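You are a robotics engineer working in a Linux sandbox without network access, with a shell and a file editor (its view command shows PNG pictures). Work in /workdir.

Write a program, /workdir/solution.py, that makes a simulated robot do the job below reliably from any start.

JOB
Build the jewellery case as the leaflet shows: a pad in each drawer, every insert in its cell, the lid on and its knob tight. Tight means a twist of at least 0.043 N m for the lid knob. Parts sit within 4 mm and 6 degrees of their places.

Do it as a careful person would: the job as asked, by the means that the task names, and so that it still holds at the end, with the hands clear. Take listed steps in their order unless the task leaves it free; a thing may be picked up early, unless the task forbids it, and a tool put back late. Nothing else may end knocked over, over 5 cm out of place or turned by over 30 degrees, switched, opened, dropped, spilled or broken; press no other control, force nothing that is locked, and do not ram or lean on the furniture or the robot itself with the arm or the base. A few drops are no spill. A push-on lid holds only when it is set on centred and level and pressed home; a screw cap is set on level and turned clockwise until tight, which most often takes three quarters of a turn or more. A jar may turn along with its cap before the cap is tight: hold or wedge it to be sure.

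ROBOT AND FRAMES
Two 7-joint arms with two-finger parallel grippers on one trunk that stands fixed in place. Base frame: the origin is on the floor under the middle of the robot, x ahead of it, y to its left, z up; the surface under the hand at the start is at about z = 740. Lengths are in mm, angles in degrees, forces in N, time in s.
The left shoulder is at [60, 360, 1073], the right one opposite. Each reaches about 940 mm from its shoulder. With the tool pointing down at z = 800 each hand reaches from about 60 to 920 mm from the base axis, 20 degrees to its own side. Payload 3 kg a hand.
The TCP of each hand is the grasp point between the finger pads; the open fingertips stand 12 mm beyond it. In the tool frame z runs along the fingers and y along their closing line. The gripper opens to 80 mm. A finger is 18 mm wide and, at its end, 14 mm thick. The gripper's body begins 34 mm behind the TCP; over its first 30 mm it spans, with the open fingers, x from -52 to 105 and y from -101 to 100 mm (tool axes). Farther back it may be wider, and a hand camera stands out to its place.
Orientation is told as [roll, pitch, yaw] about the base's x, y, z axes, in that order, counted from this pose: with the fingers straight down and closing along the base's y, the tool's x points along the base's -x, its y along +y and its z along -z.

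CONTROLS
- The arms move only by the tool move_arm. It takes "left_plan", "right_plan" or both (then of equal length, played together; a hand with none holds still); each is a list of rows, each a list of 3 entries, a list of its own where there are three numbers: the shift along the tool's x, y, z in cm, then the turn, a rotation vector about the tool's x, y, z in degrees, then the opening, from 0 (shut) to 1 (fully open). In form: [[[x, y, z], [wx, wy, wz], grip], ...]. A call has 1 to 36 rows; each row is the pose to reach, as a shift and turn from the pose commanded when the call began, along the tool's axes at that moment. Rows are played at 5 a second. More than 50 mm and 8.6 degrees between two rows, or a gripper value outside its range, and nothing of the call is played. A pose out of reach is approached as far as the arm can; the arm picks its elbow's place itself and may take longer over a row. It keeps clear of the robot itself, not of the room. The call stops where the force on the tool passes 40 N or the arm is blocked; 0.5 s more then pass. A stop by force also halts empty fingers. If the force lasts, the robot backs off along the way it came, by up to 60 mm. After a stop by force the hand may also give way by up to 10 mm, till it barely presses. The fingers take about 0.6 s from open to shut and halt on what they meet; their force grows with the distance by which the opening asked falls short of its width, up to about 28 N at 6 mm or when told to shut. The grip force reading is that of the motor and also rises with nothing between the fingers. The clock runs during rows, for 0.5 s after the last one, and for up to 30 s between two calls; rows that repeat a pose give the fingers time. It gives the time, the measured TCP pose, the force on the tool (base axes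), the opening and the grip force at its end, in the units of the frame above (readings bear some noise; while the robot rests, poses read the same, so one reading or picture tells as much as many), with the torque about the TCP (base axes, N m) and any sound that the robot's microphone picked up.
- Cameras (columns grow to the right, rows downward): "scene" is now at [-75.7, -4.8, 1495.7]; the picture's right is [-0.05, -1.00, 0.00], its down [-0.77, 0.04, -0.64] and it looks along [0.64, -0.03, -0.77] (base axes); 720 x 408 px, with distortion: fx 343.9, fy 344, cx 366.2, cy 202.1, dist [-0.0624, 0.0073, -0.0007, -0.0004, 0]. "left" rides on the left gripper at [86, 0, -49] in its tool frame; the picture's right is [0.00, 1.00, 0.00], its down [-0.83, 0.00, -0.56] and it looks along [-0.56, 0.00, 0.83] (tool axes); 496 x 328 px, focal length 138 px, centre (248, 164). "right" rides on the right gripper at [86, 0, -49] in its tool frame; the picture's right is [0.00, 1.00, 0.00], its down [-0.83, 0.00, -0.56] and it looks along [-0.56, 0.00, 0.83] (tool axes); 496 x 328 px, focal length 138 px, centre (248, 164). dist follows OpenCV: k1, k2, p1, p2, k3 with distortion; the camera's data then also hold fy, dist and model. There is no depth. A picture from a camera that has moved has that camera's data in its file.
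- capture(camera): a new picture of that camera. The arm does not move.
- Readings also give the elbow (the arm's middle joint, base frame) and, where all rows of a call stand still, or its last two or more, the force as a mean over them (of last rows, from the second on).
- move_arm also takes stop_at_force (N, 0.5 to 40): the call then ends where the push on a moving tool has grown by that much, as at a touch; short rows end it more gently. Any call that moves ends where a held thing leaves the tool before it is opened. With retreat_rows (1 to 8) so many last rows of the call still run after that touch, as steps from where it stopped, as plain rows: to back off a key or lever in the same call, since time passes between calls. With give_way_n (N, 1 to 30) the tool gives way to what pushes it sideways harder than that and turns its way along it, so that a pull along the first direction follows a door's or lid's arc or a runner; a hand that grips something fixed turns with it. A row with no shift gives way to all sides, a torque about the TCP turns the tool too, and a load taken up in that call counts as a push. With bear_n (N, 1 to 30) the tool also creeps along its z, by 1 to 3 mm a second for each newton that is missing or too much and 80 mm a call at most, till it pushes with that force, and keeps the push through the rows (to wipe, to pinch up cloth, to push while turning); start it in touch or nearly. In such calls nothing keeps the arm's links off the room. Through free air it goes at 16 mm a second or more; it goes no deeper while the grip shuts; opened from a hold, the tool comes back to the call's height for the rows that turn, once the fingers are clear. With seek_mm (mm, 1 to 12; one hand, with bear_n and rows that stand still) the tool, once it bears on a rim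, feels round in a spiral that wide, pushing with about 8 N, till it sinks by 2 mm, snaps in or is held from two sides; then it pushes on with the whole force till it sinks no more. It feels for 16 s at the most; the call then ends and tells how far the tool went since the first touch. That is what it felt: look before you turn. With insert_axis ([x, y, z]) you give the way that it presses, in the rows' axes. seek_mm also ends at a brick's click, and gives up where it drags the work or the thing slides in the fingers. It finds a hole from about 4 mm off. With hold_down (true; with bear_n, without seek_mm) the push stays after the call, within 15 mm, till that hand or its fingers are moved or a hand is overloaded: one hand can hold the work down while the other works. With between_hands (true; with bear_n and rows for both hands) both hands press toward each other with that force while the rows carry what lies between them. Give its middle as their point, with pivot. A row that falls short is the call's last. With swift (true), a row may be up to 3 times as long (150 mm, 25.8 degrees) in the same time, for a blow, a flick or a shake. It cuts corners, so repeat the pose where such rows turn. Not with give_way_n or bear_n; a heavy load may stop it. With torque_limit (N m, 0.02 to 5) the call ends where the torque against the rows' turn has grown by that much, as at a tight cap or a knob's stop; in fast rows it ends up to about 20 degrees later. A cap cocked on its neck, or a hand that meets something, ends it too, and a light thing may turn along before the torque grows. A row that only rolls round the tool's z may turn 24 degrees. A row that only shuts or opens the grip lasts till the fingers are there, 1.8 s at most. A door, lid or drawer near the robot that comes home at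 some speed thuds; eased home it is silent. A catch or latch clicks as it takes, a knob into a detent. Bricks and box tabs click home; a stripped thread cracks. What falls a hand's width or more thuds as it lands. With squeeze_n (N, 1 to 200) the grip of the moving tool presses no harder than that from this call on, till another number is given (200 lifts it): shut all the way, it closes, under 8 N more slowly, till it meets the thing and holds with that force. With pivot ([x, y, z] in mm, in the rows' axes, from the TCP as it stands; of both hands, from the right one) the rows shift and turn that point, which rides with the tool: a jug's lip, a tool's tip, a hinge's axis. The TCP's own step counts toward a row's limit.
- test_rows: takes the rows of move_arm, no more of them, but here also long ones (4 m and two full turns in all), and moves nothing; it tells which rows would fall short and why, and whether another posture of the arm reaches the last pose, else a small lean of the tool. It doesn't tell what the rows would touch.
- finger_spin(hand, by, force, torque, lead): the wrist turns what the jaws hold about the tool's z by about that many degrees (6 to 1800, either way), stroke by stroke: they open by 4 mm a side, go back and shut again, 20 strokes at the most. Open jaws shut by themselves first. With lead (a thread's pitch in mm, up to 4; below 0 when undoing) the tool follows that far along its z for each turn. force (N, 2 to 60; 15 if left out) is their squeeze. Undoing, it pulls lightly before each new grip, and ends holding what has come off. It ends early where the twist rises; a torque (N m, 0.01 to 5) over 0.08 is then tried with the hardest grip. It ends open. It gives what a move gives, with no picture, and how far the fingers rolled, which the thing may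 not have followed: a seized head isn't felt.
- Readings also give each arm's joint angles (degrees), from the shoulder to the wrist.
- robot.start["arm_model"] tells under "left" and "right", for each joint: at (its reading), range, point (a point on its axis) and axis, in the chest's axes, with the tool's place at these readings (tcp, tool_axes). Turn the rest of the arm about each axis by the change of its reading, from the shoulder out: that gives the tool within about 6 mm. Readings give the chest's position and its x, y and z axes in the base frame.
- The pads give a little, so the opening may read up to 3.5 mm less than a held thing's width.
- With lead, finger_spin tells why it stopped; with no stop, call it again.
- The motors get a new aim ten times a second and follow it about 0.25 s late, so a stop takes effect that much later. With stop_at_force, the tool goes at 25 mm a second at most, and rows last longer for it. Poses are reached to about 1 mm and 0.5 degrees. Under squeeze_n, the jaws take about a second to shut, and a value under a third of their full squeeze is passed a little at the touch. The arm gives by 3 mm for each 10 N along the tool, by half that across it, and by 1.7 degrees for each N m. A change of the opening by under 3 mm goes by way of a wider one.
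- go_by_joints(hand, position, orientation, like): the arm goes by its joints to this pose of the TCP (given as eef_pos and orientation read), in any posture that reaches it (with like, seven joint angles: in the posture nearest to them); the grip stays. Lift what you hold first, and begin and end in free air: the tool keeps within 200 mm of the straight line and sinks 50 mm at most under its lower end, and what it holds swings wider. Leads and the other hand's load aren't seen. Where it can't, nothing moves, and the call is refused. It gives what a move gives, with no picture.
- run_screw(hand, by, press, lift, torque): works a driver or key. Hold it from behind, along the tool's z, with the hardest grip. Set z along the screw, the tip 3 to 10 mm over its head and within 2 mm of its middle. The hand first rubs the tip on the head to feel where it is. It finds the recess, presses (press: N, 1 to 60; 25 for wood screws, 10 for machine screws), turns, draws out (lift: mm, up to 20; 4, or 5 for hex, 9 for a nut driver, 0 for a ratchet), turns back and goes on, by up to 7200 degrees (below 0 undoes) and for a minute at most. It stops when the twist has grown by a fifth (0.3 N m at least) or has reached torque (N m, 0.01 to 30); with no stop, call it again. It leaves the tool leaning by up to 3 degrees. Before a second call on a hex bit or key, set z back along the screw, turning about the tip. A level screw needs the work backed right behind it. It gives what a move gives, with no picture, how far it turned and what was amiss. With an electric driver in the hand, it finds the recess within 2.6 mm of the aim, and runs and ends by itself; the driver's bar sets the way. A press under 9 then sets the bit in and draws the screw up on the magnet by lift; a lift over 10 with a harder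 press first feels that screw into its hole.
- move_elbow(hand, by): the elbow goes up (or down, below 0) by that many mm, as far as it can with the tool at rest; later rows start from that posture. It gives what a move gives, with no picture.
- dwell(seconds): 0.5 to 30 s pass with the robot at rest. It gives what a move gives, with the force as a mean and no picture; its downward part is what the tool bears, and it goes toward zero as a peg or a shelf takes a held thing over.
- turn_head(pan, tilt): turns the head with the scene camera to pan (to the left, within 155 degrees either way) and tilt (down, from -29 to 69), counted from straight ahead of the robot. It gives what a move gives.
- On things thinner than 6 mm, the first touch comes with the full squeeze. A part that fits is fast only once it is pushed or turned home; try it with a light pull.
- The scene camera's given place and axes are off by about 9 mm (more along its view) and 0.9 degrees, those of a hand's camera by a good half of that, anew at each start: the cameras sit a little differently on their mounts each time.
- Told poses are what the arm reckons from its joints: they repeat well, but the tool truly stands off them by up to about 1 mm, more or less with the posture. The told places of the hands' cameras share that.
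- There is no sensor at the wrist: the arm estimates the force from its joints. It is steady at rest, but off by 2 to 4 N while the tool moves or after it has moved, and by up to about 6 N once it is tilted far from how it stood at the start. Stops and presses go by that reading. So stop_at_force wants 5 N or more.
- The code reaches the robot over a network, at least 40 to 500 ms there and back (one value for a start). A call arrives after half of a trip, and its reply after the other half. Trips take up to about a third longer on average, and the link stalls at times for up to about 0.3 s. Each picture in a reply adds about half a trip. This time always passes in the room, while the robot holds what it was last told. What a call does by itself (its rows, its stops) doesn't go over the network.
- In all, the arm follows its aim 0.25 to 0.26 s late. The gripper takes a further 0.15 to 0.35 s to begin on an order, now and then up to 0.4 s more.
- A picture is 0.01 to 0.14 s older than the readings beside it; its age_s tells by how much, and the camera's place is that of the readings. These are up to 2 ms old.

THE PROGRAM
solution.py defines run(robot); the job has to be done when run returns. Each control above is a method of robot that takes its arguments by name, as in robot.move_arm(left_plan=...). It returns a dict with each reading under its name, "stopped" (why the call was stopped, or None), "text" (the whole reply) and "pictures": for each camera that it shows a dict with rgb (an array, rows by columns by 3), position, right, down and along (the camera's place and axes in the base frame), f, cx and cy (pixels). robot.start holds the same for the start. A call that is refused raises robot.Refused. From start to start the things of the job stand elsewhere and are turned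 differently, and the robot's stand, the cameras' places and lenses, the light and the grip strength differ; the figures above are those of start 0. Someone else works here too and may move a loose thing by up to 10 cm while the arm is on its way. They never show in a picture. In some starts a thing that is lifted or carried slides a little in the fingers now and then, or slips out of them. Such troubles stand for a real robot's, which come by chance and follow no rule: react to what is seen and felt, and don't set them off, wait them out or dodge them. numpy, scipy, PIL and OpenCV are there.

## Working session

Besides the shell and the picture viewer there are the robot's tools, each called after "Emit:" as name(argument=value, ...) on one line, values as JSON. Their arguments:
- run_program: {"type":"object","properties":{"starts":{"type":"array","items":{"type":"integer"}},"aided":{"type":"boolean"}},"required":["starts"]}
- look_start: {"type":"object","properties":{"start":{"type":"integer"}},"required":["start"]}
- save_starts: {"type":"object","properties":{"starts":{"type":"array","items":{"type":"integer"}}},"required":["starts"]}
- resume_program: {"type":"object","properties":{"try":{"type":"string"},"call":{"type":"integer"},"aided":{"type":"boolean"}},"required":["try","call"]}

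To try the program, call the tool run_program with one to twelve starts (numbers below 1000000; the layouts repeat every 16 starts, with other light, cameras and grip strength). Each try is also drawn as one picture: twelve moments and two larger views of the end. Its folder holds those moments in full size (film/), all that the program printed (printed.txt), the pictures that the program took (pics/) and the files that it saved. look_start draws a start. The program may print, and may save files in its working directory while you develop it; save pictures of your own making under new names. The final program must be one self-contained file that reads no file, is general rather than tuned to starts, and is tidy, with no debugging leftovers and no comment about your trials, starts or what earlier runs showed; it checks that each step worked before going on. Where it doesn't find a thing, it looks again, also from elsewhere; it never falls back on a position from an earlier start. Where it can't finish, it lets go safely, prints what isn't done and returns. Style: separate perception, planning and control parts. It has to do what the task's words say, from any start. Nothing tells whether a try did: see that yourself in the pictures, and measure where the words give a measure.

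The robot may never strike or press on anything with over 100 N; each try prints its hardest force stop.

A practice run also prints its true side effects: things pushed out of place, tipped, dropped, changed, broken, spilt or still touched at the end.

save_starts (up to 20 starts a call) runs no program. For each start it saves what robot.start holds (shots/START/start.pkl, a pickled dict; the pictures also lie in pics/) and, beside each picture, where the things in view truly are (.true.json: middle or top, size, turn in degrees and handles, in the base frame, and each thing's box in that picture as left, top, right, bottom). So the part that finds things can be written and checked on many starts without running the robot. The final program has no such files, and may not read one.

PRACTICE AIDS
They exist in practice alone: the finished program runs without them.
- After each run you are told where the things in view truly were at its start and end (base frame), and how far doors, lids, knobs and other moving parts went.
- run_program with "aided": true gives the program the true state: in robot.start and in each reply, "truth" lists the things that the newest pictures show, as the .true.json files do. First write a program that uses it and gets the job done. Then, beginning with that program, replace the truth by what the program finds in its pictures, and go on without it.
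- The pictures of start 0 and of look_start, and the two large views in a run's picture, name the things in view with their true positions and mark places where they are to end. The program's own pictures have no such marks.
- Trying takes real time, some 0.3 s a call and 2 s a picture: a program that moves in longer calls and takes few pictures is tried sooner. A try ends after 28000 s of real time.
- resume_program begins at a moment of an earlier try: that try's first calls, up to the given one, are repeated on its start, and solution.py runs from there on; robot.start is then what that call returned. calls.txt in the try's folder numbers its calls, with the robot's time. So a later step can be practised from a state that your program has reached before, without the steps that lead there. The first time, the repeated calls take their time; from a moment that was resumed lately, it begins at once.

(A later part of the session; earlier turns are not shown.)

View /workdir/tmp/m0.png

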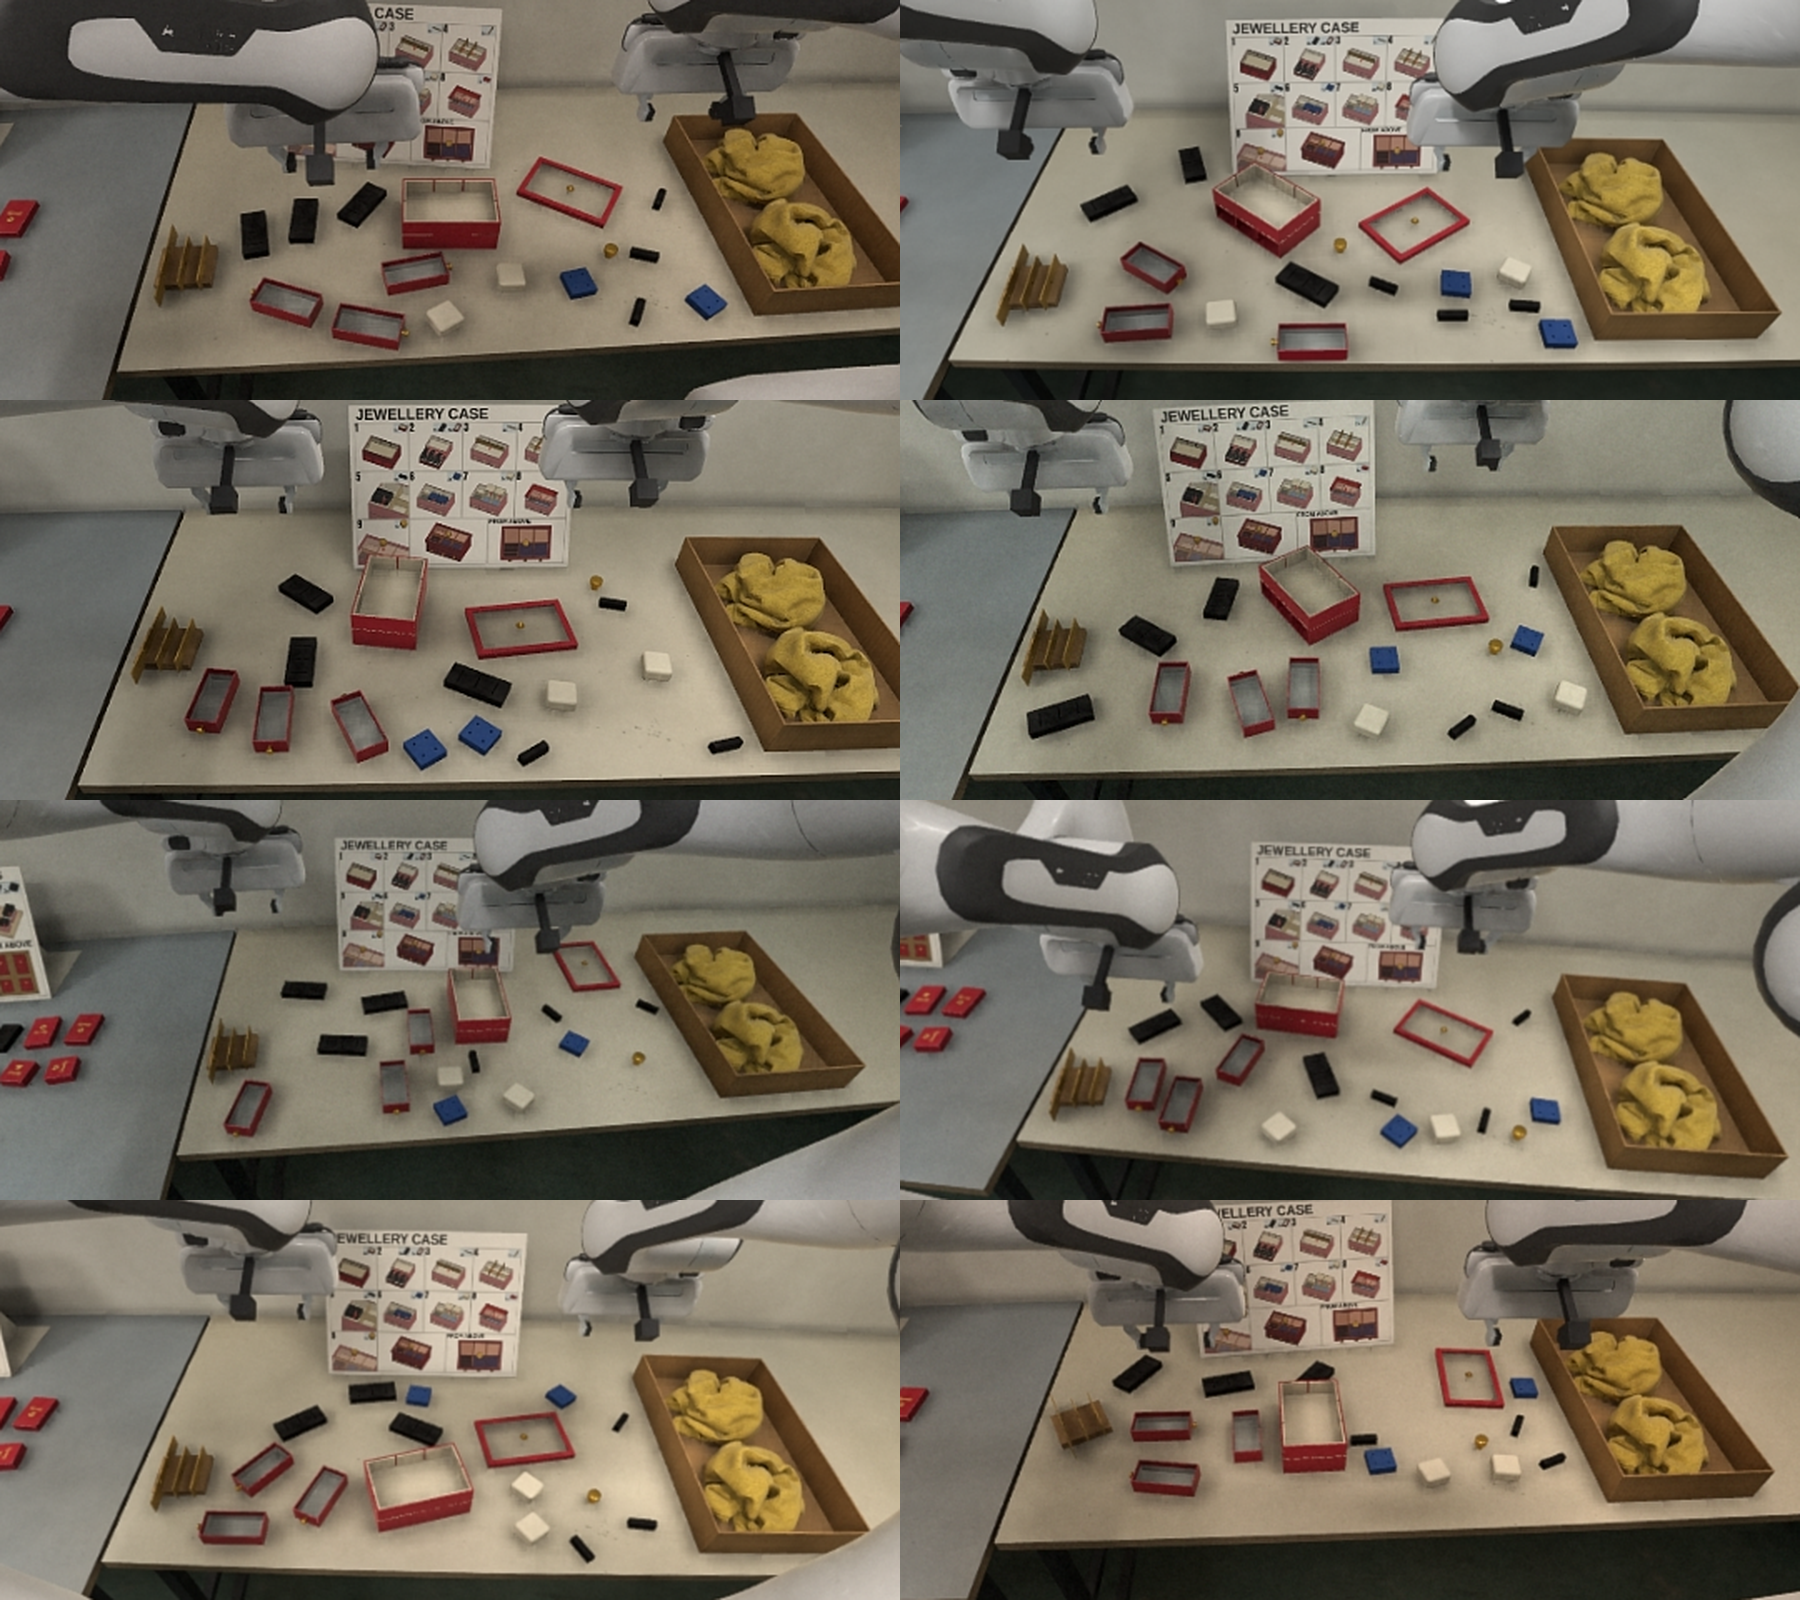

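View /workdir/tmp/m1.png

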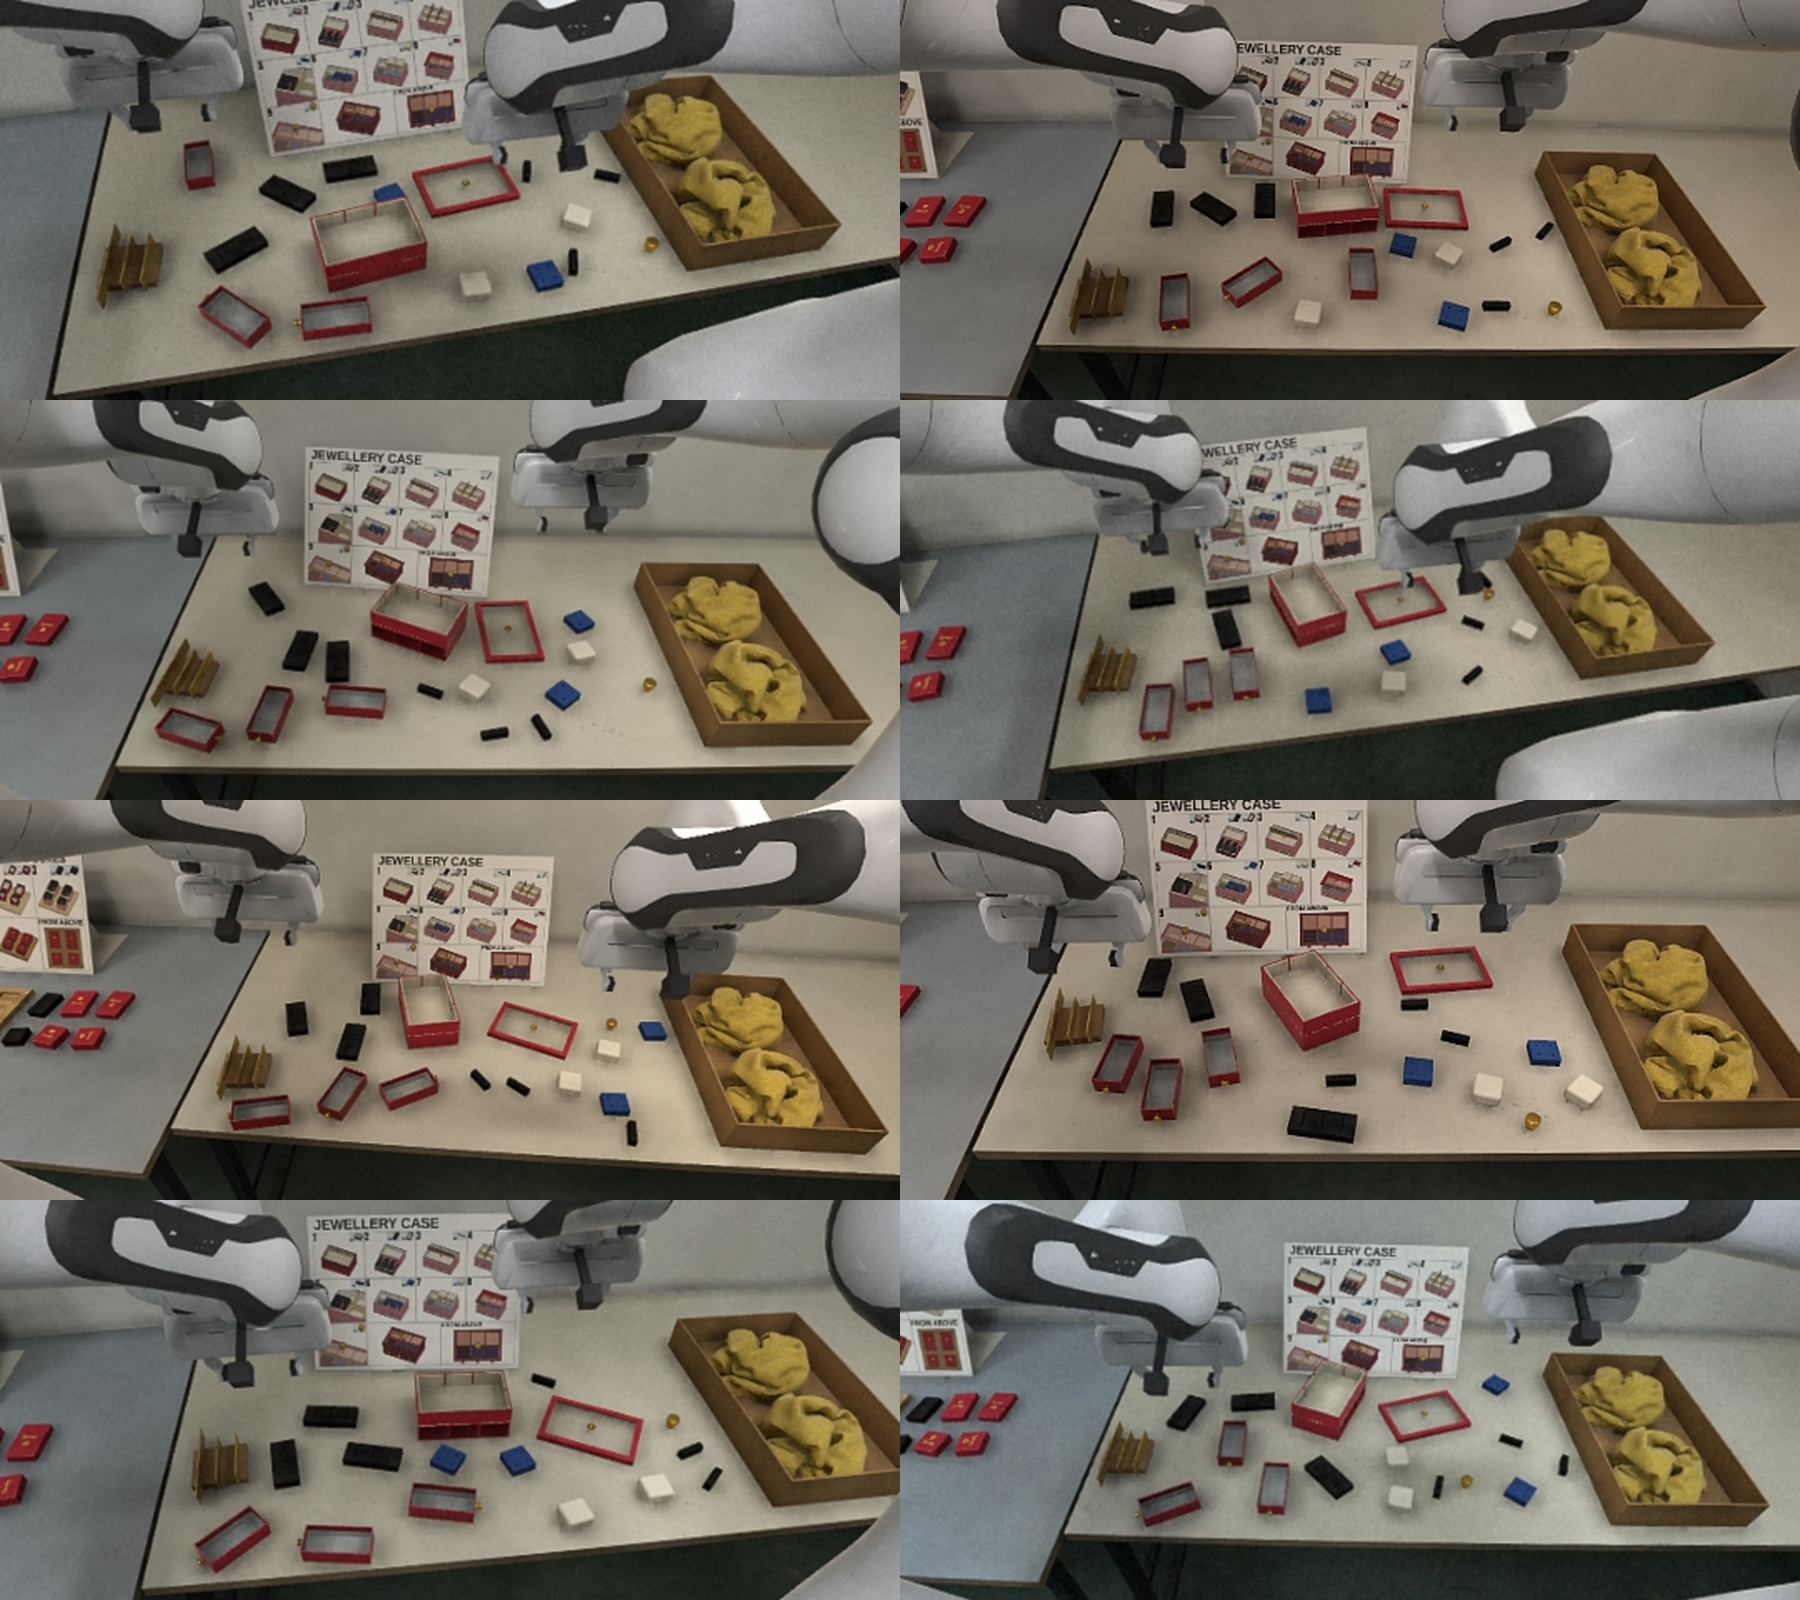

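```bash
cd /workdir; mkdir -p dev; cat > dev/base.py <<'E'
import numpy as np, cv2, pickle, time
from scipy.spatial.transform import Rotation as Rot
R0=np.diag([-1.,1.,-1.])
def rpy2R(o): return Rot.from_euler('xyz',o,degrees=True).as_matrix()@R0
def R2rpy(R): return Rot.from_matrix(R@R0.T).as_euler('xyz',degrees=True)
def down(yaw,pitch=0,roll=0): return Rot.from_euler('z',yaw,degrees=True).as_matrix()@rpy2R([roll,pitch,0])
class Bot:
    def __init__(s,robot):
        s.r=robot; s.last=robot.start
        s.cmd={h:s.pose(h) for h in('left','right')}
        s.grip={h:min(1,s.last[h+'_opening']/79.9) for h in('left','right')}
        s.n=0
    def pose(s,h): return np.array(s.last[h+'_eef_pos'],float),rpy2R(s.last[h+'_orientation'])
    def rows(s,h,pts,step=45,astep=8):
        p0,R0_=s.cmd[h]; out=[]; p,R=p0,R0_
        for (q,Q,g) in pts:
            q=np.array(q,float)
            rv=Rot.from_matrix(R.T@Q).as_rotvec()
            n=max(1,int(np.ceil(max(np.linalg.norm(q-p)/step,np.degrees(np.linalg.norm(rv))/astep))))
            for i in range(1,n+1):
                pi=p+(q-p)*i/n; Ri=R@Rot.from_rotvec(rv*i/n).as_matrix()
                out.append((pi,Ri,g))
            p,R=q,Q
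        return out
    def move(s,h,p,R=None,g=None,step=45,astep=8,hold=0,**kw):
        if R is None: R=s.cmd[h][1]
        if g is None: g=s.grip[h]
        rows=s.rows(h,[(p,R,g)],step,astep); rows+= [rows[-1]]*hold
        while rows:
            ch,rows=rows[:36],rows[36:]
            p0,Q0=s.cmd[h]
            plan=[[(Q0.T@(pi-p0)/10).tolist(),np.degrees(Rot.from_matrix(Q0.T@Ri).as_rotvec()).tolist(),float(g)] for pi,Ri,g in ch]
            s.last=s.r.move_arm(**{h+'_plan':plan},**kw)
            s.cmd[h]=(ch[-1][0],ch[-1][1]); s.grip[h]=g
            if s.last['stopped']:
                print('STOP',s.last['stopped']); s.cmd[h]=s.pose(h); break
        pm,Rm=s.pose(h)
        print(h,'t',s.last['t'],'err',np.round(pm-np.array(p),1),np.round(np.degrees(Rot.from_matrix(Rm@R.T).as_rotvec()),2),'F',s.last[h+'_wrist_force'],'open',s.last[h+'_opening'],s.last[h+'_gripper_force'],'q',s.last[h+'_joint angles'],'pics',list(s.last.get('pictures',{})))
        return s.last
    def snap(s,cam,name):
        r=s.r.capture(camera=cam)
        pic=r['pictures'][cam]
        d=dict(pic=pic,cam=cam,last={k:v for k,v in s.last.items() if k!='pictures'},cap={k:v for k,v in r.items() if k!='pictures'})
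        pickle.dump(d,open(f'{name}.pkl','wb'))
        cv2.imwrite(f'my_{name}.png',pic['rgb'][:,:,::-1])
        return pic
CAMP=np.array([86,0,-49.]); CAMA=np.array([-0.562,0,0.827])
def view_pose(target,dist,yaw,elev):
    """camera looks at target from dist, azimuth yaw, looking down by elev"""
    R=down(yaw,pitch=-(55.8-elev))
    a=R@CAMA
    return np.array(target)-a*dist-R@CAMP,R
E
cat > tmp/px.py <<'E'
import pickle,numpy as np,cv2,sys
def ray(p,u,v):
    K=np.array([[p['f'],0,p['cx']],[0,p.get('fy',p['f']),p['cy']],[0,0,1]])
    x,y=cv2.undistortPoints(np.array([[[u,v]]],float),K,np.array(p.get('dist',np.zeros(5))))[0,0]
    return p['right']*x+p['down']*y+p['along']
def hit(p,u,v,z):
    d=ray(p,u,v); return p['position']+d*(z-p['position'][2])/d[2]
if __name__=='__main__':
    d=pickle.load(open('shots/1/start.pkl','rb')); p=d['pictures']['scene']
    for u,v,z in [(800,388,740),(1108,385,740),(1072,456,750),(960,492,755),(1287,622,756),(375,665,740),(548,318,740),(1340,632,740),(1240,375,740)]:
        print(u,v,hit(p,u/2.5,v/2.5,z))
    a=hit(p,800/2.5,388/2.5,740)
    for x in (a[0],a[0]+50,a[0]+100):
        r=ray(p,790/2.5,155/2.5); print(p['position']+r*(x-p['position'][0])/r[0])
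E
python3 tmp/px.py
```

```text
800 388 [839.40352345 155.54838622 740.        ]
1108 385 [ 844.42346454 -273.6702694   740.        ]
1072 456 [ 692.87321074 -202.04340331  750.        ]
960 492 [626.39892475 -57.35848667 755.        ]
1287 622 [ 433.65618233 -399.46288281  756.        ]
375 665 [392.30714444 569.65260314 740.        ]
548 318 [1011.01026494  560.47228558  740.        ]
1340 632 [ 430.65368298 -462.92604128  740.        ]
1240 375 [ 867.13676402 -467.15428391  740.        ]
[ 839.40352345  134.17105099 1074.22678984]
[ 889.40352345  141.52366798 1050.77343991]
[ 939.40352345  148.87628497 1027.32008997]
```

```bash
cd /workdir; cat > dev/e1.py <<'E'
def run(robot):
    b=Bot(robot)
    print(robot.start.get('truth'))
    b.move('left',[450,450,1080])
    # leaflet
    def lp(u,v): # u: y, v: height along the leaflet
        return np.array([840+v*0.3,u,740+v*0.954])
    p,R=view_pose(lp(-60,170),260,0,20); b.move('right',p,R); print(b.last['text']); b.snap('right','leaf_all')
    for i,(u,v) in enumerate([(50,225),(-160,225),(-160,140),(50,140)]):
        p,R=view_pose(lp(u,v),165,0,25); b.move('right',p,R); b.snap('right',f'leaf{i}')
    p,R=view_pose(lp(-160,70),165,0,40); b.move('right',p,R); b.snap('right',f'leaf4')
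    b.move('right',[600,-150,950],down(0))
    p,R=view_pose([693,-202,750],150,0,70); b.move('right',p,R); b.snap('right','lid')
    p,R=view_pose([626,-57,755],130,0,55.8); b.move('right',p,R); b.snap('right','knob')
    b.move('right',[450,-400,1050],down(0))
    b.snap('scene','scene')
    p,R=view_pose([712,83,790],160,0,70); b.move('left',p+[0,0,50],R);b.move('left',p,R); b.snap('left','case_top')
    p,R=view_pose([712,83,770],190,-41,45); b.move('left',p,R); b.snap('left','case_front')
    p,R=view_pose([579,269,755],130,0,55.8); b.move('left',p,R); b.snap('left','drawer')
    p,R=view_pose([543,475,755],130,0,55.8); b.move('left',p,R); b.snap('left','rack')
    p,R=view_pose([543,475,755],140,70,50); b.move('left',p,R); b.snap('left','rack2')
E
cat dev/base.py dev/e1.py > solution.py
```

```text
(no output)
```

Emit:
run_program(starts=[1], aided=true)

```text
start 1: the program ran to its end; ended at 40 s after 31 calls; force stops 0; side effects: none; picture: runs/003_start1/film.png
truly, at the start (base frame, mm): jewellery case middle [712.0, 83.0, 774.0], turned -131.0 degrees; small drawer middle [429.0, 3.0, 755.0], turned -179.0 degrees; drawer pad middle [550.0, 7.0, 748.0], turned 146.0 degrees; small drawer middle [463.0, 281.0, 755.0], turned -175.0 degrees; drawer pad middle [876.0, 251.0, 748.0], turned 107.0 degrees; small drawer middle [579.0, 269.0, 755.0], turned -33.0 degrees; drawer pad middle [756.0, 397.0, 748.0], turned 37.0 degrees; long divider middle [541.0, 507.0, 759.0], turned 4.0 degrees; short divider middle [543.0, 475.0, 759.0], turned 4.0 degrees; short divider middle [545.0, 443.0, 759.0], turned 4.0 degrees; ring roll middle [485.0, -230.0, 748.0], turned -90.0 degrees; ring roll middle [504.0, -352.0, 748.0],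 turned 85.0 degrees; ring roll middle [548.0, -122.0, 748.0], turned -117.0 degrees; watch pillow middle [482.0, 144.0, 753.0], turned -81.0 degrees; stud pad middle [551.0, -246.0, 748.0], turned -98.0 degrees; watch pillow middle [572.0, -350.0, 753.0], turned -123.0 degrees
truly, at the end (base frame, mm): jewellery case middle [712.0, 83.0, 774.0], turned -131.0 degrees; small drawer middle [429.0, 3.0, 755.0], turned -179.0 degrees; drawer pad middle [550.0, 7.0, 748.0], turned 146.0 degrees; small drawer middle [463.0, 281.0, 755.0], turned -175.0 degrees; drawer pad middle [876.0, 251.0, 748.0], turned 107.0 degrees; small drawer middle [579.0, 269.0, 755.0], turned -33.0 degrees; drawer pad middle [756.0, 397.0, 748.0], turned 37.0 degrees; long divider middle [541.0, 507.0, 759.0], turned 4.0 degrees; short divider middle [543.0, 475.0, 759.0], turned 4.0 degrees; short divider middle [545.0, 443.0, 759.0], turned 4.0 degrees; ring roll middle [485.0, -230.0, 748.0], turned -90.0 degrees; ring roll middle [504.0, -352.0, 748.0], turned 85.0 degrees; ring roll middle [548.0, -122.0, 748.0], turned -117.0 degrees; watch pillow middle [482.0, 144.0, 753.0], turned -81.0 degrees; stud pad middle [551.0, -246.0, 748.0], turned -98.0 degrees; watch pillow middle [572.0, -350.0, 753.0], turned -123.0 degrees
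: [0.1, 0.6, -1.3]
right_wrist_torque: [0.1, -0.17, -0.15]
right_opening: 79.9
right_gripper_force: 0.0
right_joint angles: [24.4, 27.4, -0.9, 101.0, -36.6, 22.6, 54.2]
right_elbow: [260.1, -271.0, 1315.2]
right joints allow a turn about the tool's z of: [120.0, -280.0]
chest position: [-0.1, -0.2, 1073.0]
chest axes: [[1.0, 0.0, 0.0002], [0.0, 1.0, 0.0002], [-0.0002, -0.0002, 1.0]]
head pan, tilt: [-0.3, 47.7]
right t 6.0 err [-7.9 -8.  -2.3] [ 0.  -0.4  0. ] F [-0.1, 1.1, -0.4] open 79.9 0.1 q [27.8, 66.4, 5.4, 29.9, -23.1, 57.6, 36.7] pics []
right t 8.8 err [-7.7 -6.5 -1.8] [ 0.09 -0.4   0.05] F [-0.7, 1.4, -0.5] open 79.9 0.0 q [12.3, 37.4, 2.6, 81.6, -16.8, 31.6, 26.0] pics []
right t 10.9 err [-7.5 -7.8 -1.6] [ 0.09 -0.4   0.05] F [0.4, 1.2, -0.1] open 79.9 0.0 q [14.4, 39.1, -0.6, 91.0, -19.8, 20.5, 30.8] pics []
right t 12.7 err [-7.2 -8.3 -0.7] [-0.09 -0.4  -0.15] F [-0.1, 1.0, -0.1] open 79.9 0.0 q [31.4, 56.9, -3.3, 58.2, -20.0, 39.3, 43.0] pics []
right t 15.3 err [-7.2 -6.6 -1.6] [-0.1  -0.3  -0.13] F [-0.9, 2.0, -0.4] open 79.9 0.1 q [10.2, 48.0, 6.0, 78.3, -13.3, 38.9, 23.0] pics []
right t 17.4 err [-7.7 -6.2 -4. ] [ 0.1 -0.6 -0.1] F [-0.1, 1.6, 0.2] open 79.9 0.0 q [8.8, 12.8, 12.4, 122.2, -4.1, 44.7, 23.9] pics []
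right t 19.6 err [-6.1 -7.7 -2.2] [-0.1  -0.4   0.12] F [0.4, 1.6, -0.4] open 79.9 0.1 q [5.4, 46.3, 8.8, 85.4, -4.0, 62.3, 14.4] pics []
right t 21.2 err [-6.1 -7.3 -2.4] [-0.3 -0.4 -0. ] F [0.4, 1.0, -1.2] open 79.9 0.0 q [19.6, 37.8, 8.1, 105.2, -9.0, 37.4, 33.2] pics []
right t 25.1 err [-7.8 -7.2 -4.5] [-0.2 -0.2  0.1] F [0.5, 1.5, -0.9] open 79.9 0.2 q [-3.1, -27.2, -3.8, 150.1, -2.2, 56.8, -5.3] pics []
left t 28.2 err [-0.  -0.2 -0.2] [ 0.29 -0.2  -0.07] F [-0.3, -0.2, 1.5] open 79.9 0.1 q [16.3, 51.5, 8.4, 60.4, -1.7, 81.6, 22.7] pics []
left t 29.2 err [ 0.1 -0.1 -0.5] [-0.1  -0.1  -0.08] F [-1.6, -0.8, 2.7] open 79.9 0.0 q [16.2, 54.6, 8.3, 62.3, -1.5, 76.5, 22.2] pics []
left t 31.5 err [-0.1  0.  -0.2] [0.21 0.09 0.12] F [-0.1, 0.0, -1.1] open 79.9 0.1 q [6.4, 32.6, 15.8, 108.0, -9.1, 30.8, -14.4] pics []
left t 33.8 err [ 0.3 -0.3 -0.5] [-0.1  0.   0. ] F [-0.6, -1.1, -0.6] open 79.9 0.0 q [5.5, 24.6, 3.9, 128.8, -3.3, 26.6, 12.1] pics []
left t 36.4 err [ 0.7 -1.6  0.1] [-0.1  0.1  0. ] F [-1.0, -1.7, -0.9] open 79.9 0.1 q [-13.8, 21.1, 0.8, 135.0, -0.4, 24.0, -12.7] pics []
left t 39.8 err [-0.6 -0.3 -0.2] [-0.09  0.03 -0.2 ] F [-0.7, -1.5, 0.5] open 79.9 0.2 q [7.9, 19.1, -19.1, 139.8, 3.6, 19.3, 56.4] pics []
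```

```bash
cd /workdir; ls runs/003_start1 runs/003_start1/*/; cut -c1-400 runs/003_start1/printed.txt | head -40; cat runs/003_start1/calls.txt | cut -c1-200 | head; cat > tmp/mont.py <<'E'
import sys
from PIL import Image
out,sc,cols=sys.argv[1],float(sys.argv[2]),int(sys.argv[3])
ims=[Image.open(f).convert('RGB') for f in sys.argv[4:]]
ims=[i.resize((int(i.width*sc),int(i.height*sc)),Image.BICUBIC) for i in ims]
w=max(i.width for i in ims);h=max(i.height for i in ims)
M=Image.new('RGB',(w*cols,h*((len(ims)+cols-1)//cols)))
for k,i in enumerate(ims): M.paste(i,((k%cols)*w,(k//cols)*h))
M.save(out)
E
cd runs/003_start1; python3 ../../tmp/mont.py ../../tmp/a.png 2 2 my_leaf*.png
```

```text
runs/003_start1:
calls.txt
case_front.pkl
case_top.pkl
drawer.pkl
film
film.png
knob.pkl
leaf0.pkl
leaf1.pkl
leaf2.pkl
leaf3.pkl
leaf4.pkl
leaf_all.pkl
lid.pkl
my_case_front.png
my_case_top.png
my_drawer.png
my_knob.png
my_leaf0.png
my_leaf1.png
my_leaf2.png
my_leaf3.png
my_leaf4.png
my_leaf_all.png
my_lid.png
my_rack.png
my_rack2.png
my_scene.png
pics
printed.txt
rack.pkl
rack2.pkl
scene.pkl
solution.py

runs/003_start1/film/:
00_0s.png
01_6s.png
02_6s.png
03_11s.png
04_17s.png
05_25s.png
06_25s.png
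07_25s.png
08_31s.png
09_37s.png
10_37s.png
11_40s.png

runs/003_start1/pics/:
000_left.json
000_left.png
000_right.json
000_right.png
000_scene.json
000_scene.png
003_right.json
003_right.png
006_right.json
006_right.png
008_right.json
008_right.png
010_right.json
010_right.png
013_right.json
013_right.png
015_right.json
015_right.png
019_right.json
019_right.png
021_right.json
021_right.png
024_scene.json
024_scene.png
027_left.json
027_left.png
030_left.json
030_left.png
032_left.json
032_left.png
034_left.json
034_left.png
037_left.json
037_left.png
[{'name': 'jewellery case', 'centre': [712.0, 83.0, 774.0], 'size': [168.0, 110.0, 69.0], 'yaw': -131.0, 'tilt': 0, 'foot_top_z': [740.0, 809.0]}, {'name': 'small drawer', 'centre': [429.0, 3.0, 755.0], 'size': [50.0, 117.0, 29.0], 'yaw': -179.0, 'tilt': 0, 'foot_top_z': [740.0, 769.0]}, {'name': 'drawer pad', 'centre': [550.0, 7.0, 748.0], 'size': [45.0, 101.0, 16.0], 'yaw': 146.0, 'tilt': 0, 'fo
left t 1.4 err [-0.7 -0.7 -0.5] [-0.2  0.   0. ] F [-1.0, -1.8, 1.0] open 79.9 0.0 q [-5.5, -26.6, -6.9, 144.2, -3.3, 62.2, -10.2] pics []
right t 3.4 err [-0.2 -0.4  0.8] [-0.08  0.3  -0.06] F [0.1, 0.6, -1.3] open 79.9 0.0 q [24.4, 27.4, -0.9, 101.0, -36.6, 22.6, 54.2] pics []
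t: 3.4
left_eef_pos: [449.2, 449.1, 1079.7]
left_orientation: [0.0, 0.0, 0.0]
left_wrist_force: [-1.2, -1.1, 0.3]
left_wrist_torque: [0.19, -0.12, 0.09]
left_opening: 79.9
left_gripper_force: 0.0
left_joint angles: [-5.5, -26.6, -6.8, 144.2, -3.5, 62.3, -10.0]
left_elbow: [-8.9, 363.0, 1392.1]
right_eef_pos: [744.9, -60.4, 1002.5]
right_orientation: [-0.1, -35.5, 0.0]
right_wrist_force: [0.1, 0.6, -1.3]
right_wrist_torque: [0.1, -0.17, -0.15]
right_opening: 79.9
right_gripper_force: 0.0
right_joint angles: [24.4, 27.4, -0.9, 101.0, -36.6, 22.6, 54.2]
right_elbow: [260.1, -271.0, 1315.2]
right joints allow a turn about the tool's z of: [120.0, -280.0]
chest position: [-0.1, -0.2, 1073.0]
chest axes: [[1.0, 0.0, 0.0002], [0.0, 1.0, 0.0002], [-0.0002, -0.0002, 1.0]]
head pan, tilt: [-0.3, 47.7]
right t 6.0 err [-7.9 -8.  -2.3] [ 0.  -0.4  0. ] F [-0.1, 1.1, -0.4] open 79.9 0.1 q [27.8, 66.4, 5.4, 29.9, -23.1, 57.6, 36.7] pics []
right t 8.8 err [-7.7 -6.5 -1.8] [ 0.09 -0.4   0.05] F [-0.7, 1.4, -0.5] open 79.9 0.0 q [12.3, 37.4, 2.6, 81.6, -16.8, 31.6, 26.0] pics []
right t 10.9 err [-7.5 -7.8 -1.6] [ 0.09 -0.4   0.05] F [0.4, 1.2, -0.1] open 79.9 0.0 q [14.4, 39.1, -0.6, 91.0, -19.8, 20.5, 30.8] pics []
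right t 12.7 err [-7.2 -8.3 -0.7] [-0.09 -0.4  -0.15] F [-0.1, 1.0, -0.1] open 79.9 0.0 q [31.4, 56.9, -3.3, 58.2, -20.0, 39.3, 43.0] pics []
right t 15.3 err [-7.2 -6.6 -1.6] [-0.1  -0.3  -0.13] F [-0.9, 2.0, -0.4] open 79.9 0.1 q [10.2, 48.0, 6.0, 78.3, -13.3, 38.9, 23.0] pics []
right t 17.4 err [-7.7 -6.2 -4. ] [ 0.1 -0.6 -0.1] F [-0.1, 1.6, 0.2] open 79.9 0.0 q [8.8, 12.8, 12.4, 122.2, -4.1, 44.7, 23.9] pics []
right t 19.6 err [-6.1 -7.7 -2.2] [-0.1  -0.4   0.12] F [0.4, 1.6, -0.4] open 79.9 0.1 q [5.4, 46.3, 8.8, 85.4, -4.0, 62.3, 14.4] pics []
right t 21.2 err [-6.1 -7.3 -2.4] [-0.3 -0.4 -0. ] F [0.4, 1.0, -1.2] open 79.9 0.0 q [19.6, 37.8, 8.1, 105.2, -9.0, 37.4, 33.2] pics []
right t 25.1 err [-7.8 -7.2 -4.5] [-0.2 -0.2  0.1] F [0.5, 1.5, -0.9] open 79.9 0.2 q [-3.1, -27.2, -3.8, 150.1, -2.2, 56.8, -5.3] pics []
left t 28.2 err [-0.  -0.2 -0.2] [ 0.29 -0.2  -0.07] F [-0.3, -0.2, 1.5] open 79.9 0.1 q [16.3, 51.5, 8.4, 60.4, -1.7, 81.6, 22.7] pics []
left t 29.2 err [ 0.1 -0.1 -0.5] [-0.1  -0.1  -0.08] F [-1.6, -0.8, 2.7] open 79.9 0.0 q [16.2, 54.6, 8.3, 62.3, -1.5, 76.5, 22.2] pics []
left t 31.5 err [-0.1  0.  -0.2] [0.21 0.09 0.12] F [-0.1, 0.0, -1.1] open 79.9 0.1 q [6.4, 32.6, 15.8, 108.0, -9.1, 30.8, -14.4] pics []
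left t 33.8 err [ 0.3 -0.3 -0.5] [-0.1  0.   0. ] F [-0.6, -1.1, -0.6] open 79.9 0.0 q [5.5, 24.6, 3.9, 128.8, -3.3, 26.6, 12.1] pics []
left t 36.4 err [ 0.7 -1.6  0.1] [-0.1  0.1  0. ] F [-1.0, -1.7, -0.9] open 79.9 0.1 q [-13.8, 21.1, 0.8, 135.0, -0.4, 24.0, -12.7] pics []
left t 39.8 err [-0.6 -0.3 -0.2] [-0.09  0.03 -0.2 ] F [-0.7, -1.5, 0.5] open 79.9 0.2 q [7.9, 19.1, -19.1, 139.8, 3.6, 19.3, 56.4] pics []
1 1.4 s move_arm
2 3.4 s move_arm
3 3.6 s capture
4 6.0 s move_arm
5 6.1 s capture
6 8.8 s move_arm
7 9.0 s capture
8 10.9 s move_arm
9 11.0 s capture
10 12.7 s move_arm
```

View /workdir/tmp/a.png

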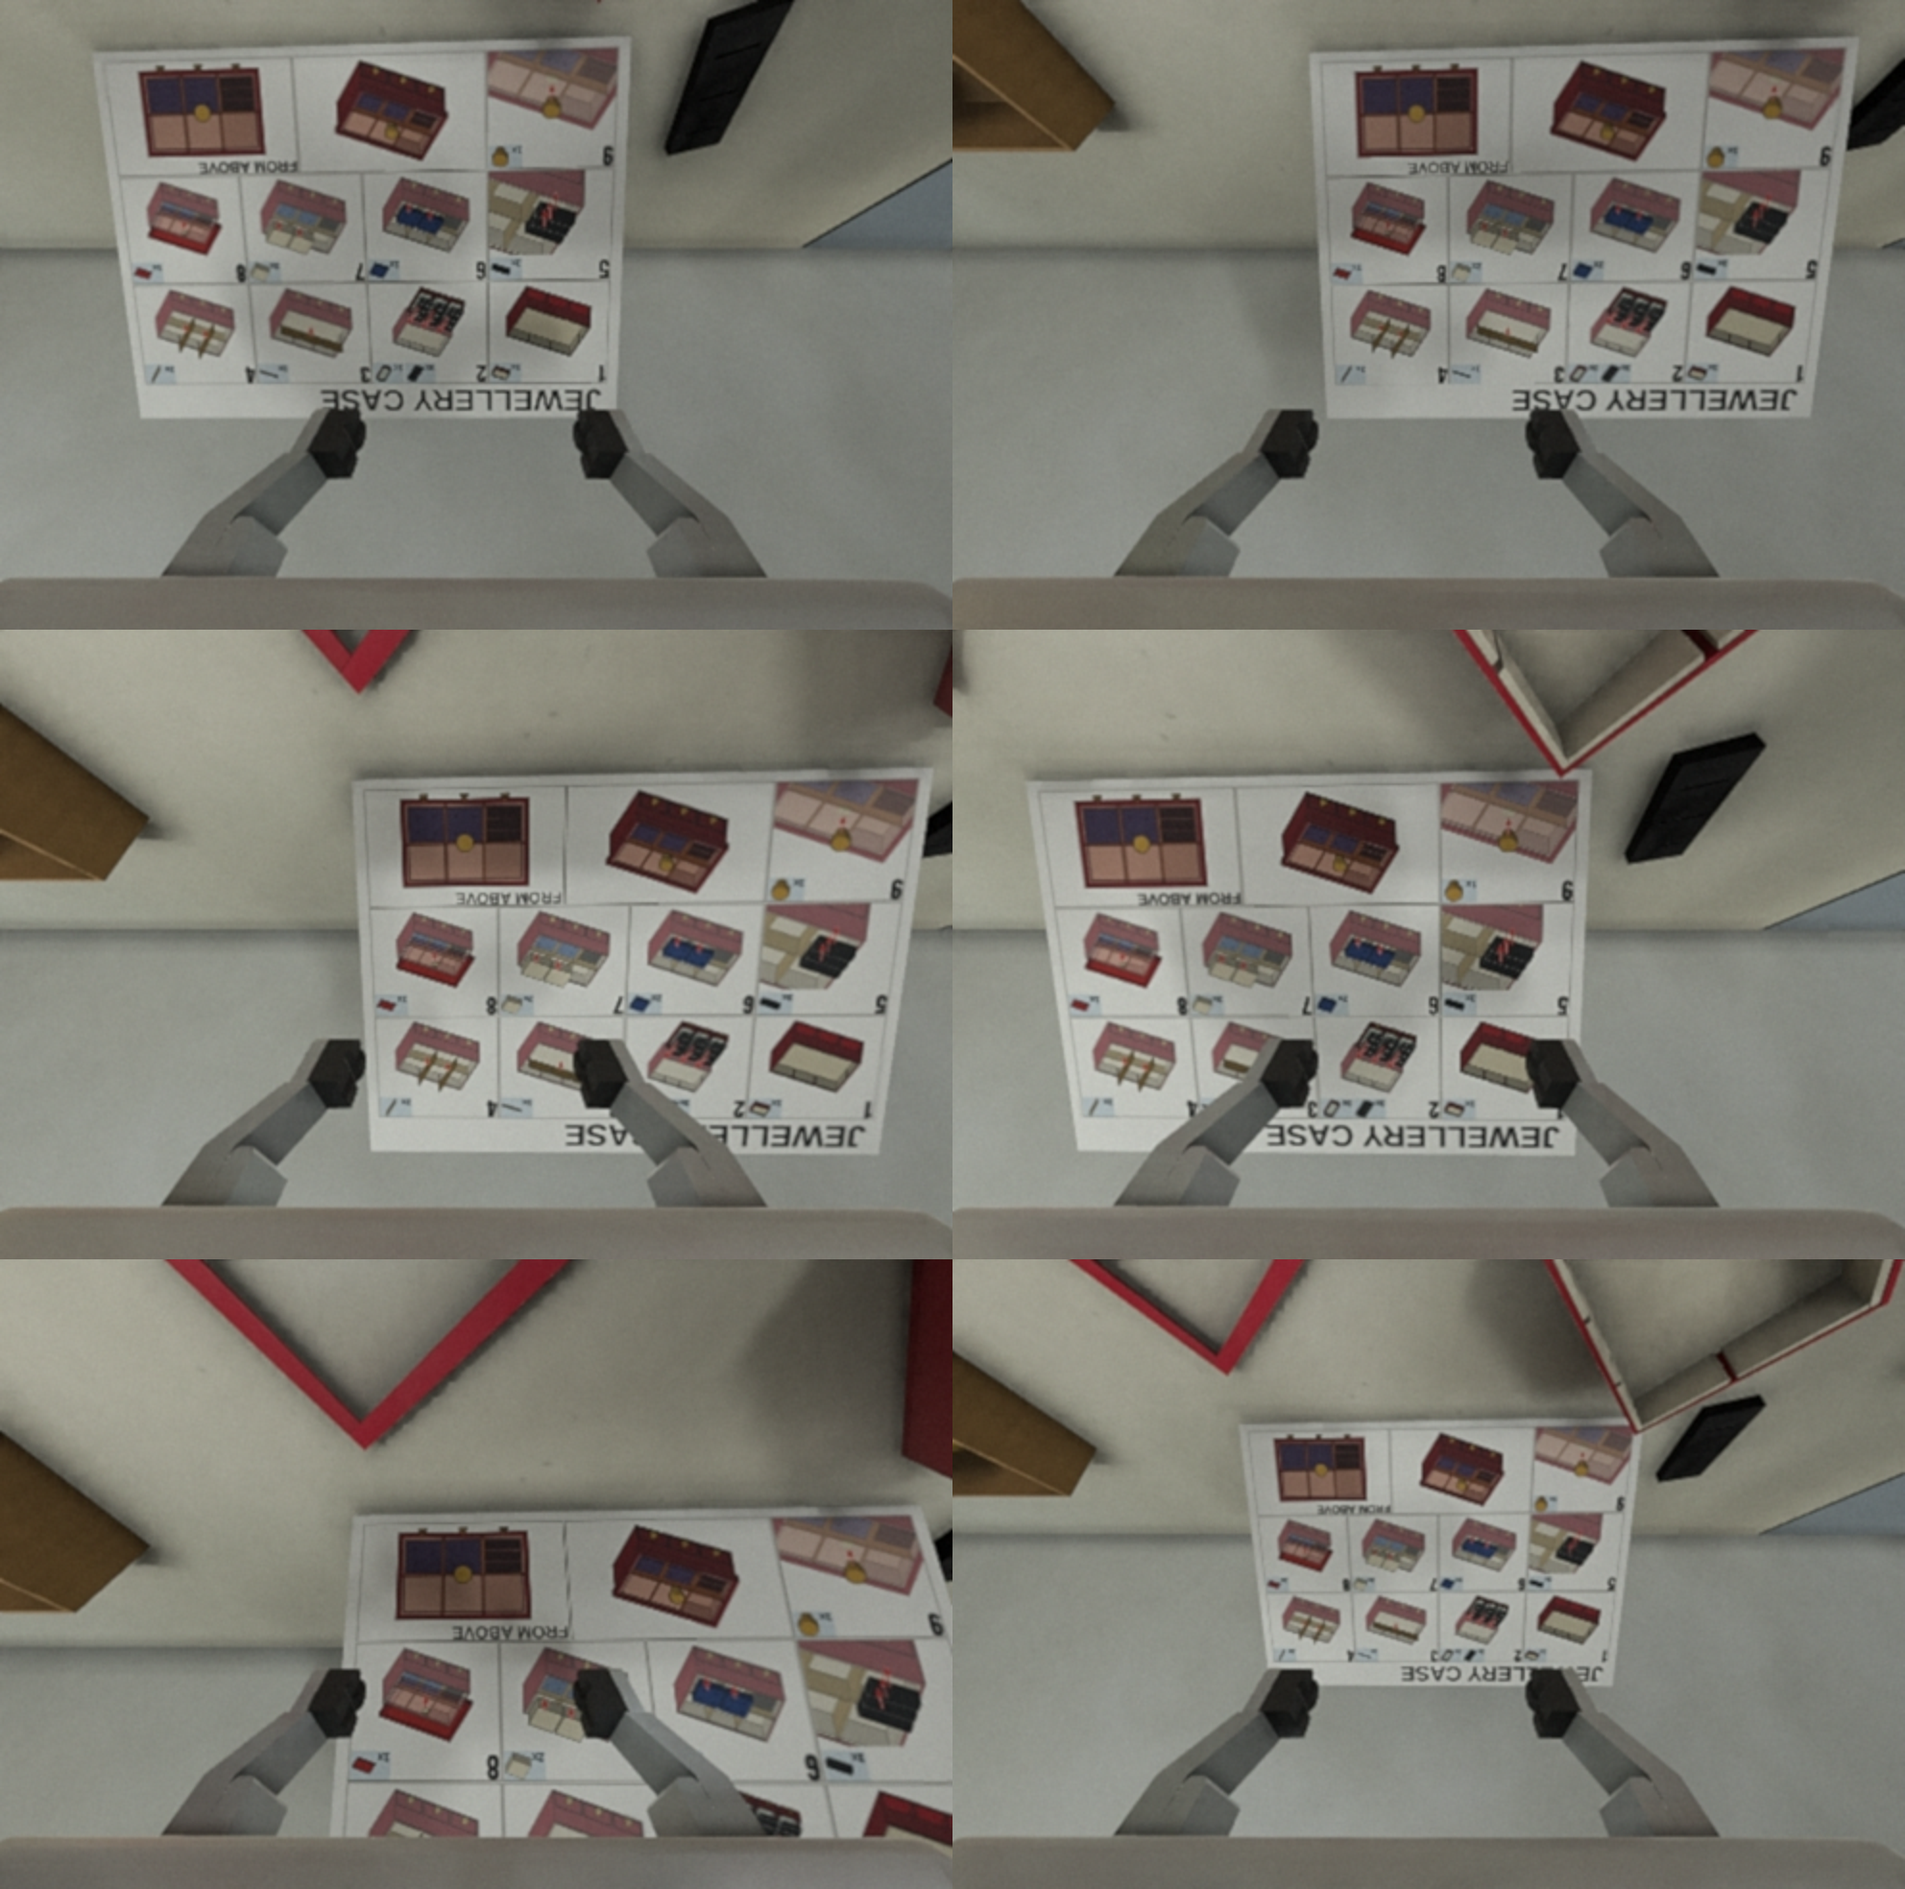

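View /workdir/runs/003_start1/film.png

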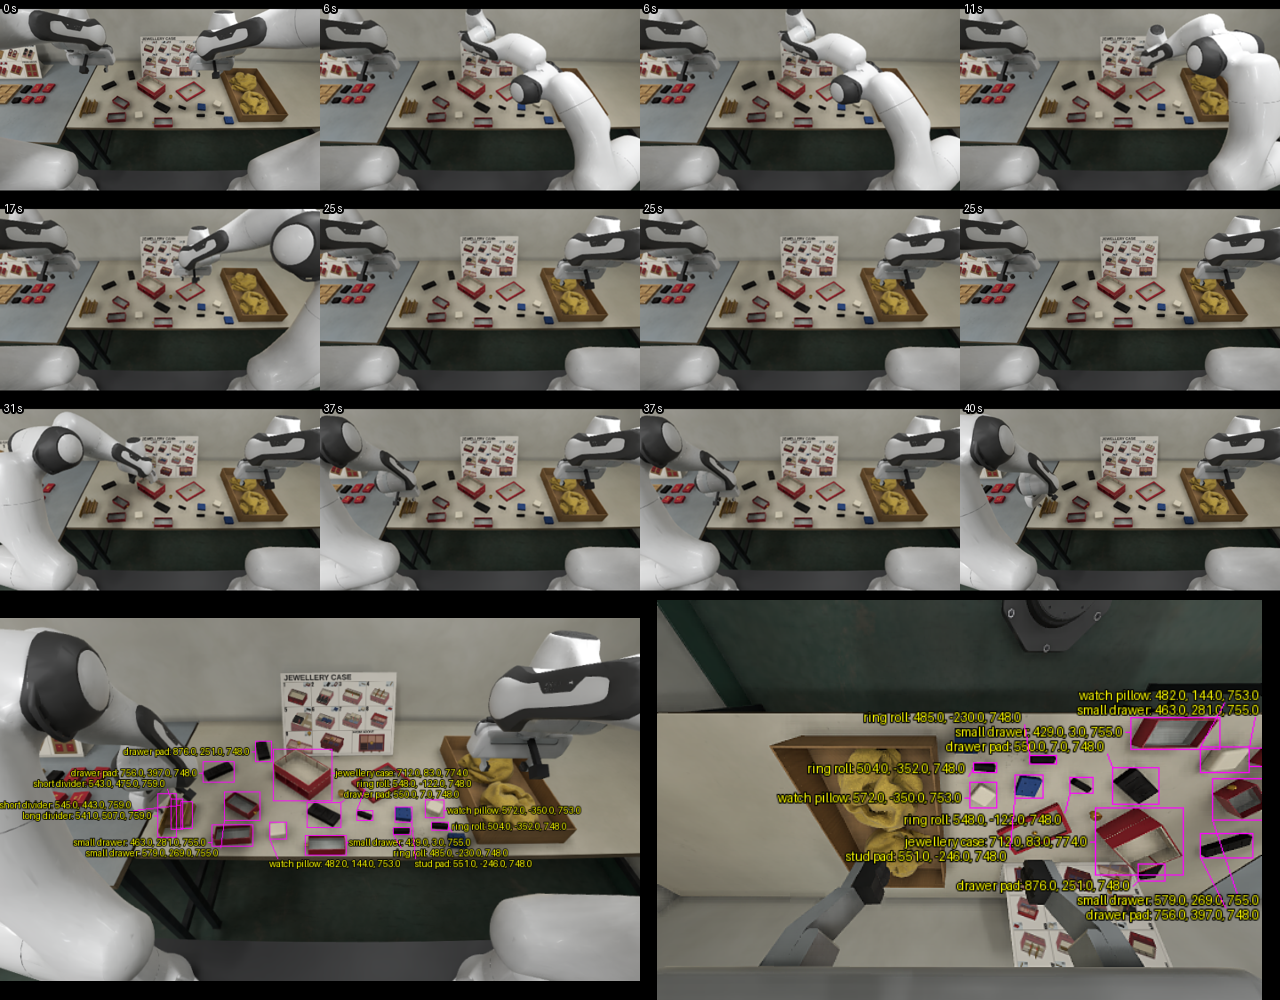

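```bash
cd /workdir/runs/003_start1; python3 -c "
from PIL import Image
im=Image.open('my_leaf0.png').crop((40,15,340,225)).rotate(180).resize((1800,1260),Image.LANCZOS); im.save('../../tmp/b.png')
"; python3 ../../tmp/mont.py ../../tmp/a.png 2 2 my_case_top.png my_case_front.png my_drawer.png my_rack.png my_rack2.png my_lid.png
```

```text
(no output)
```

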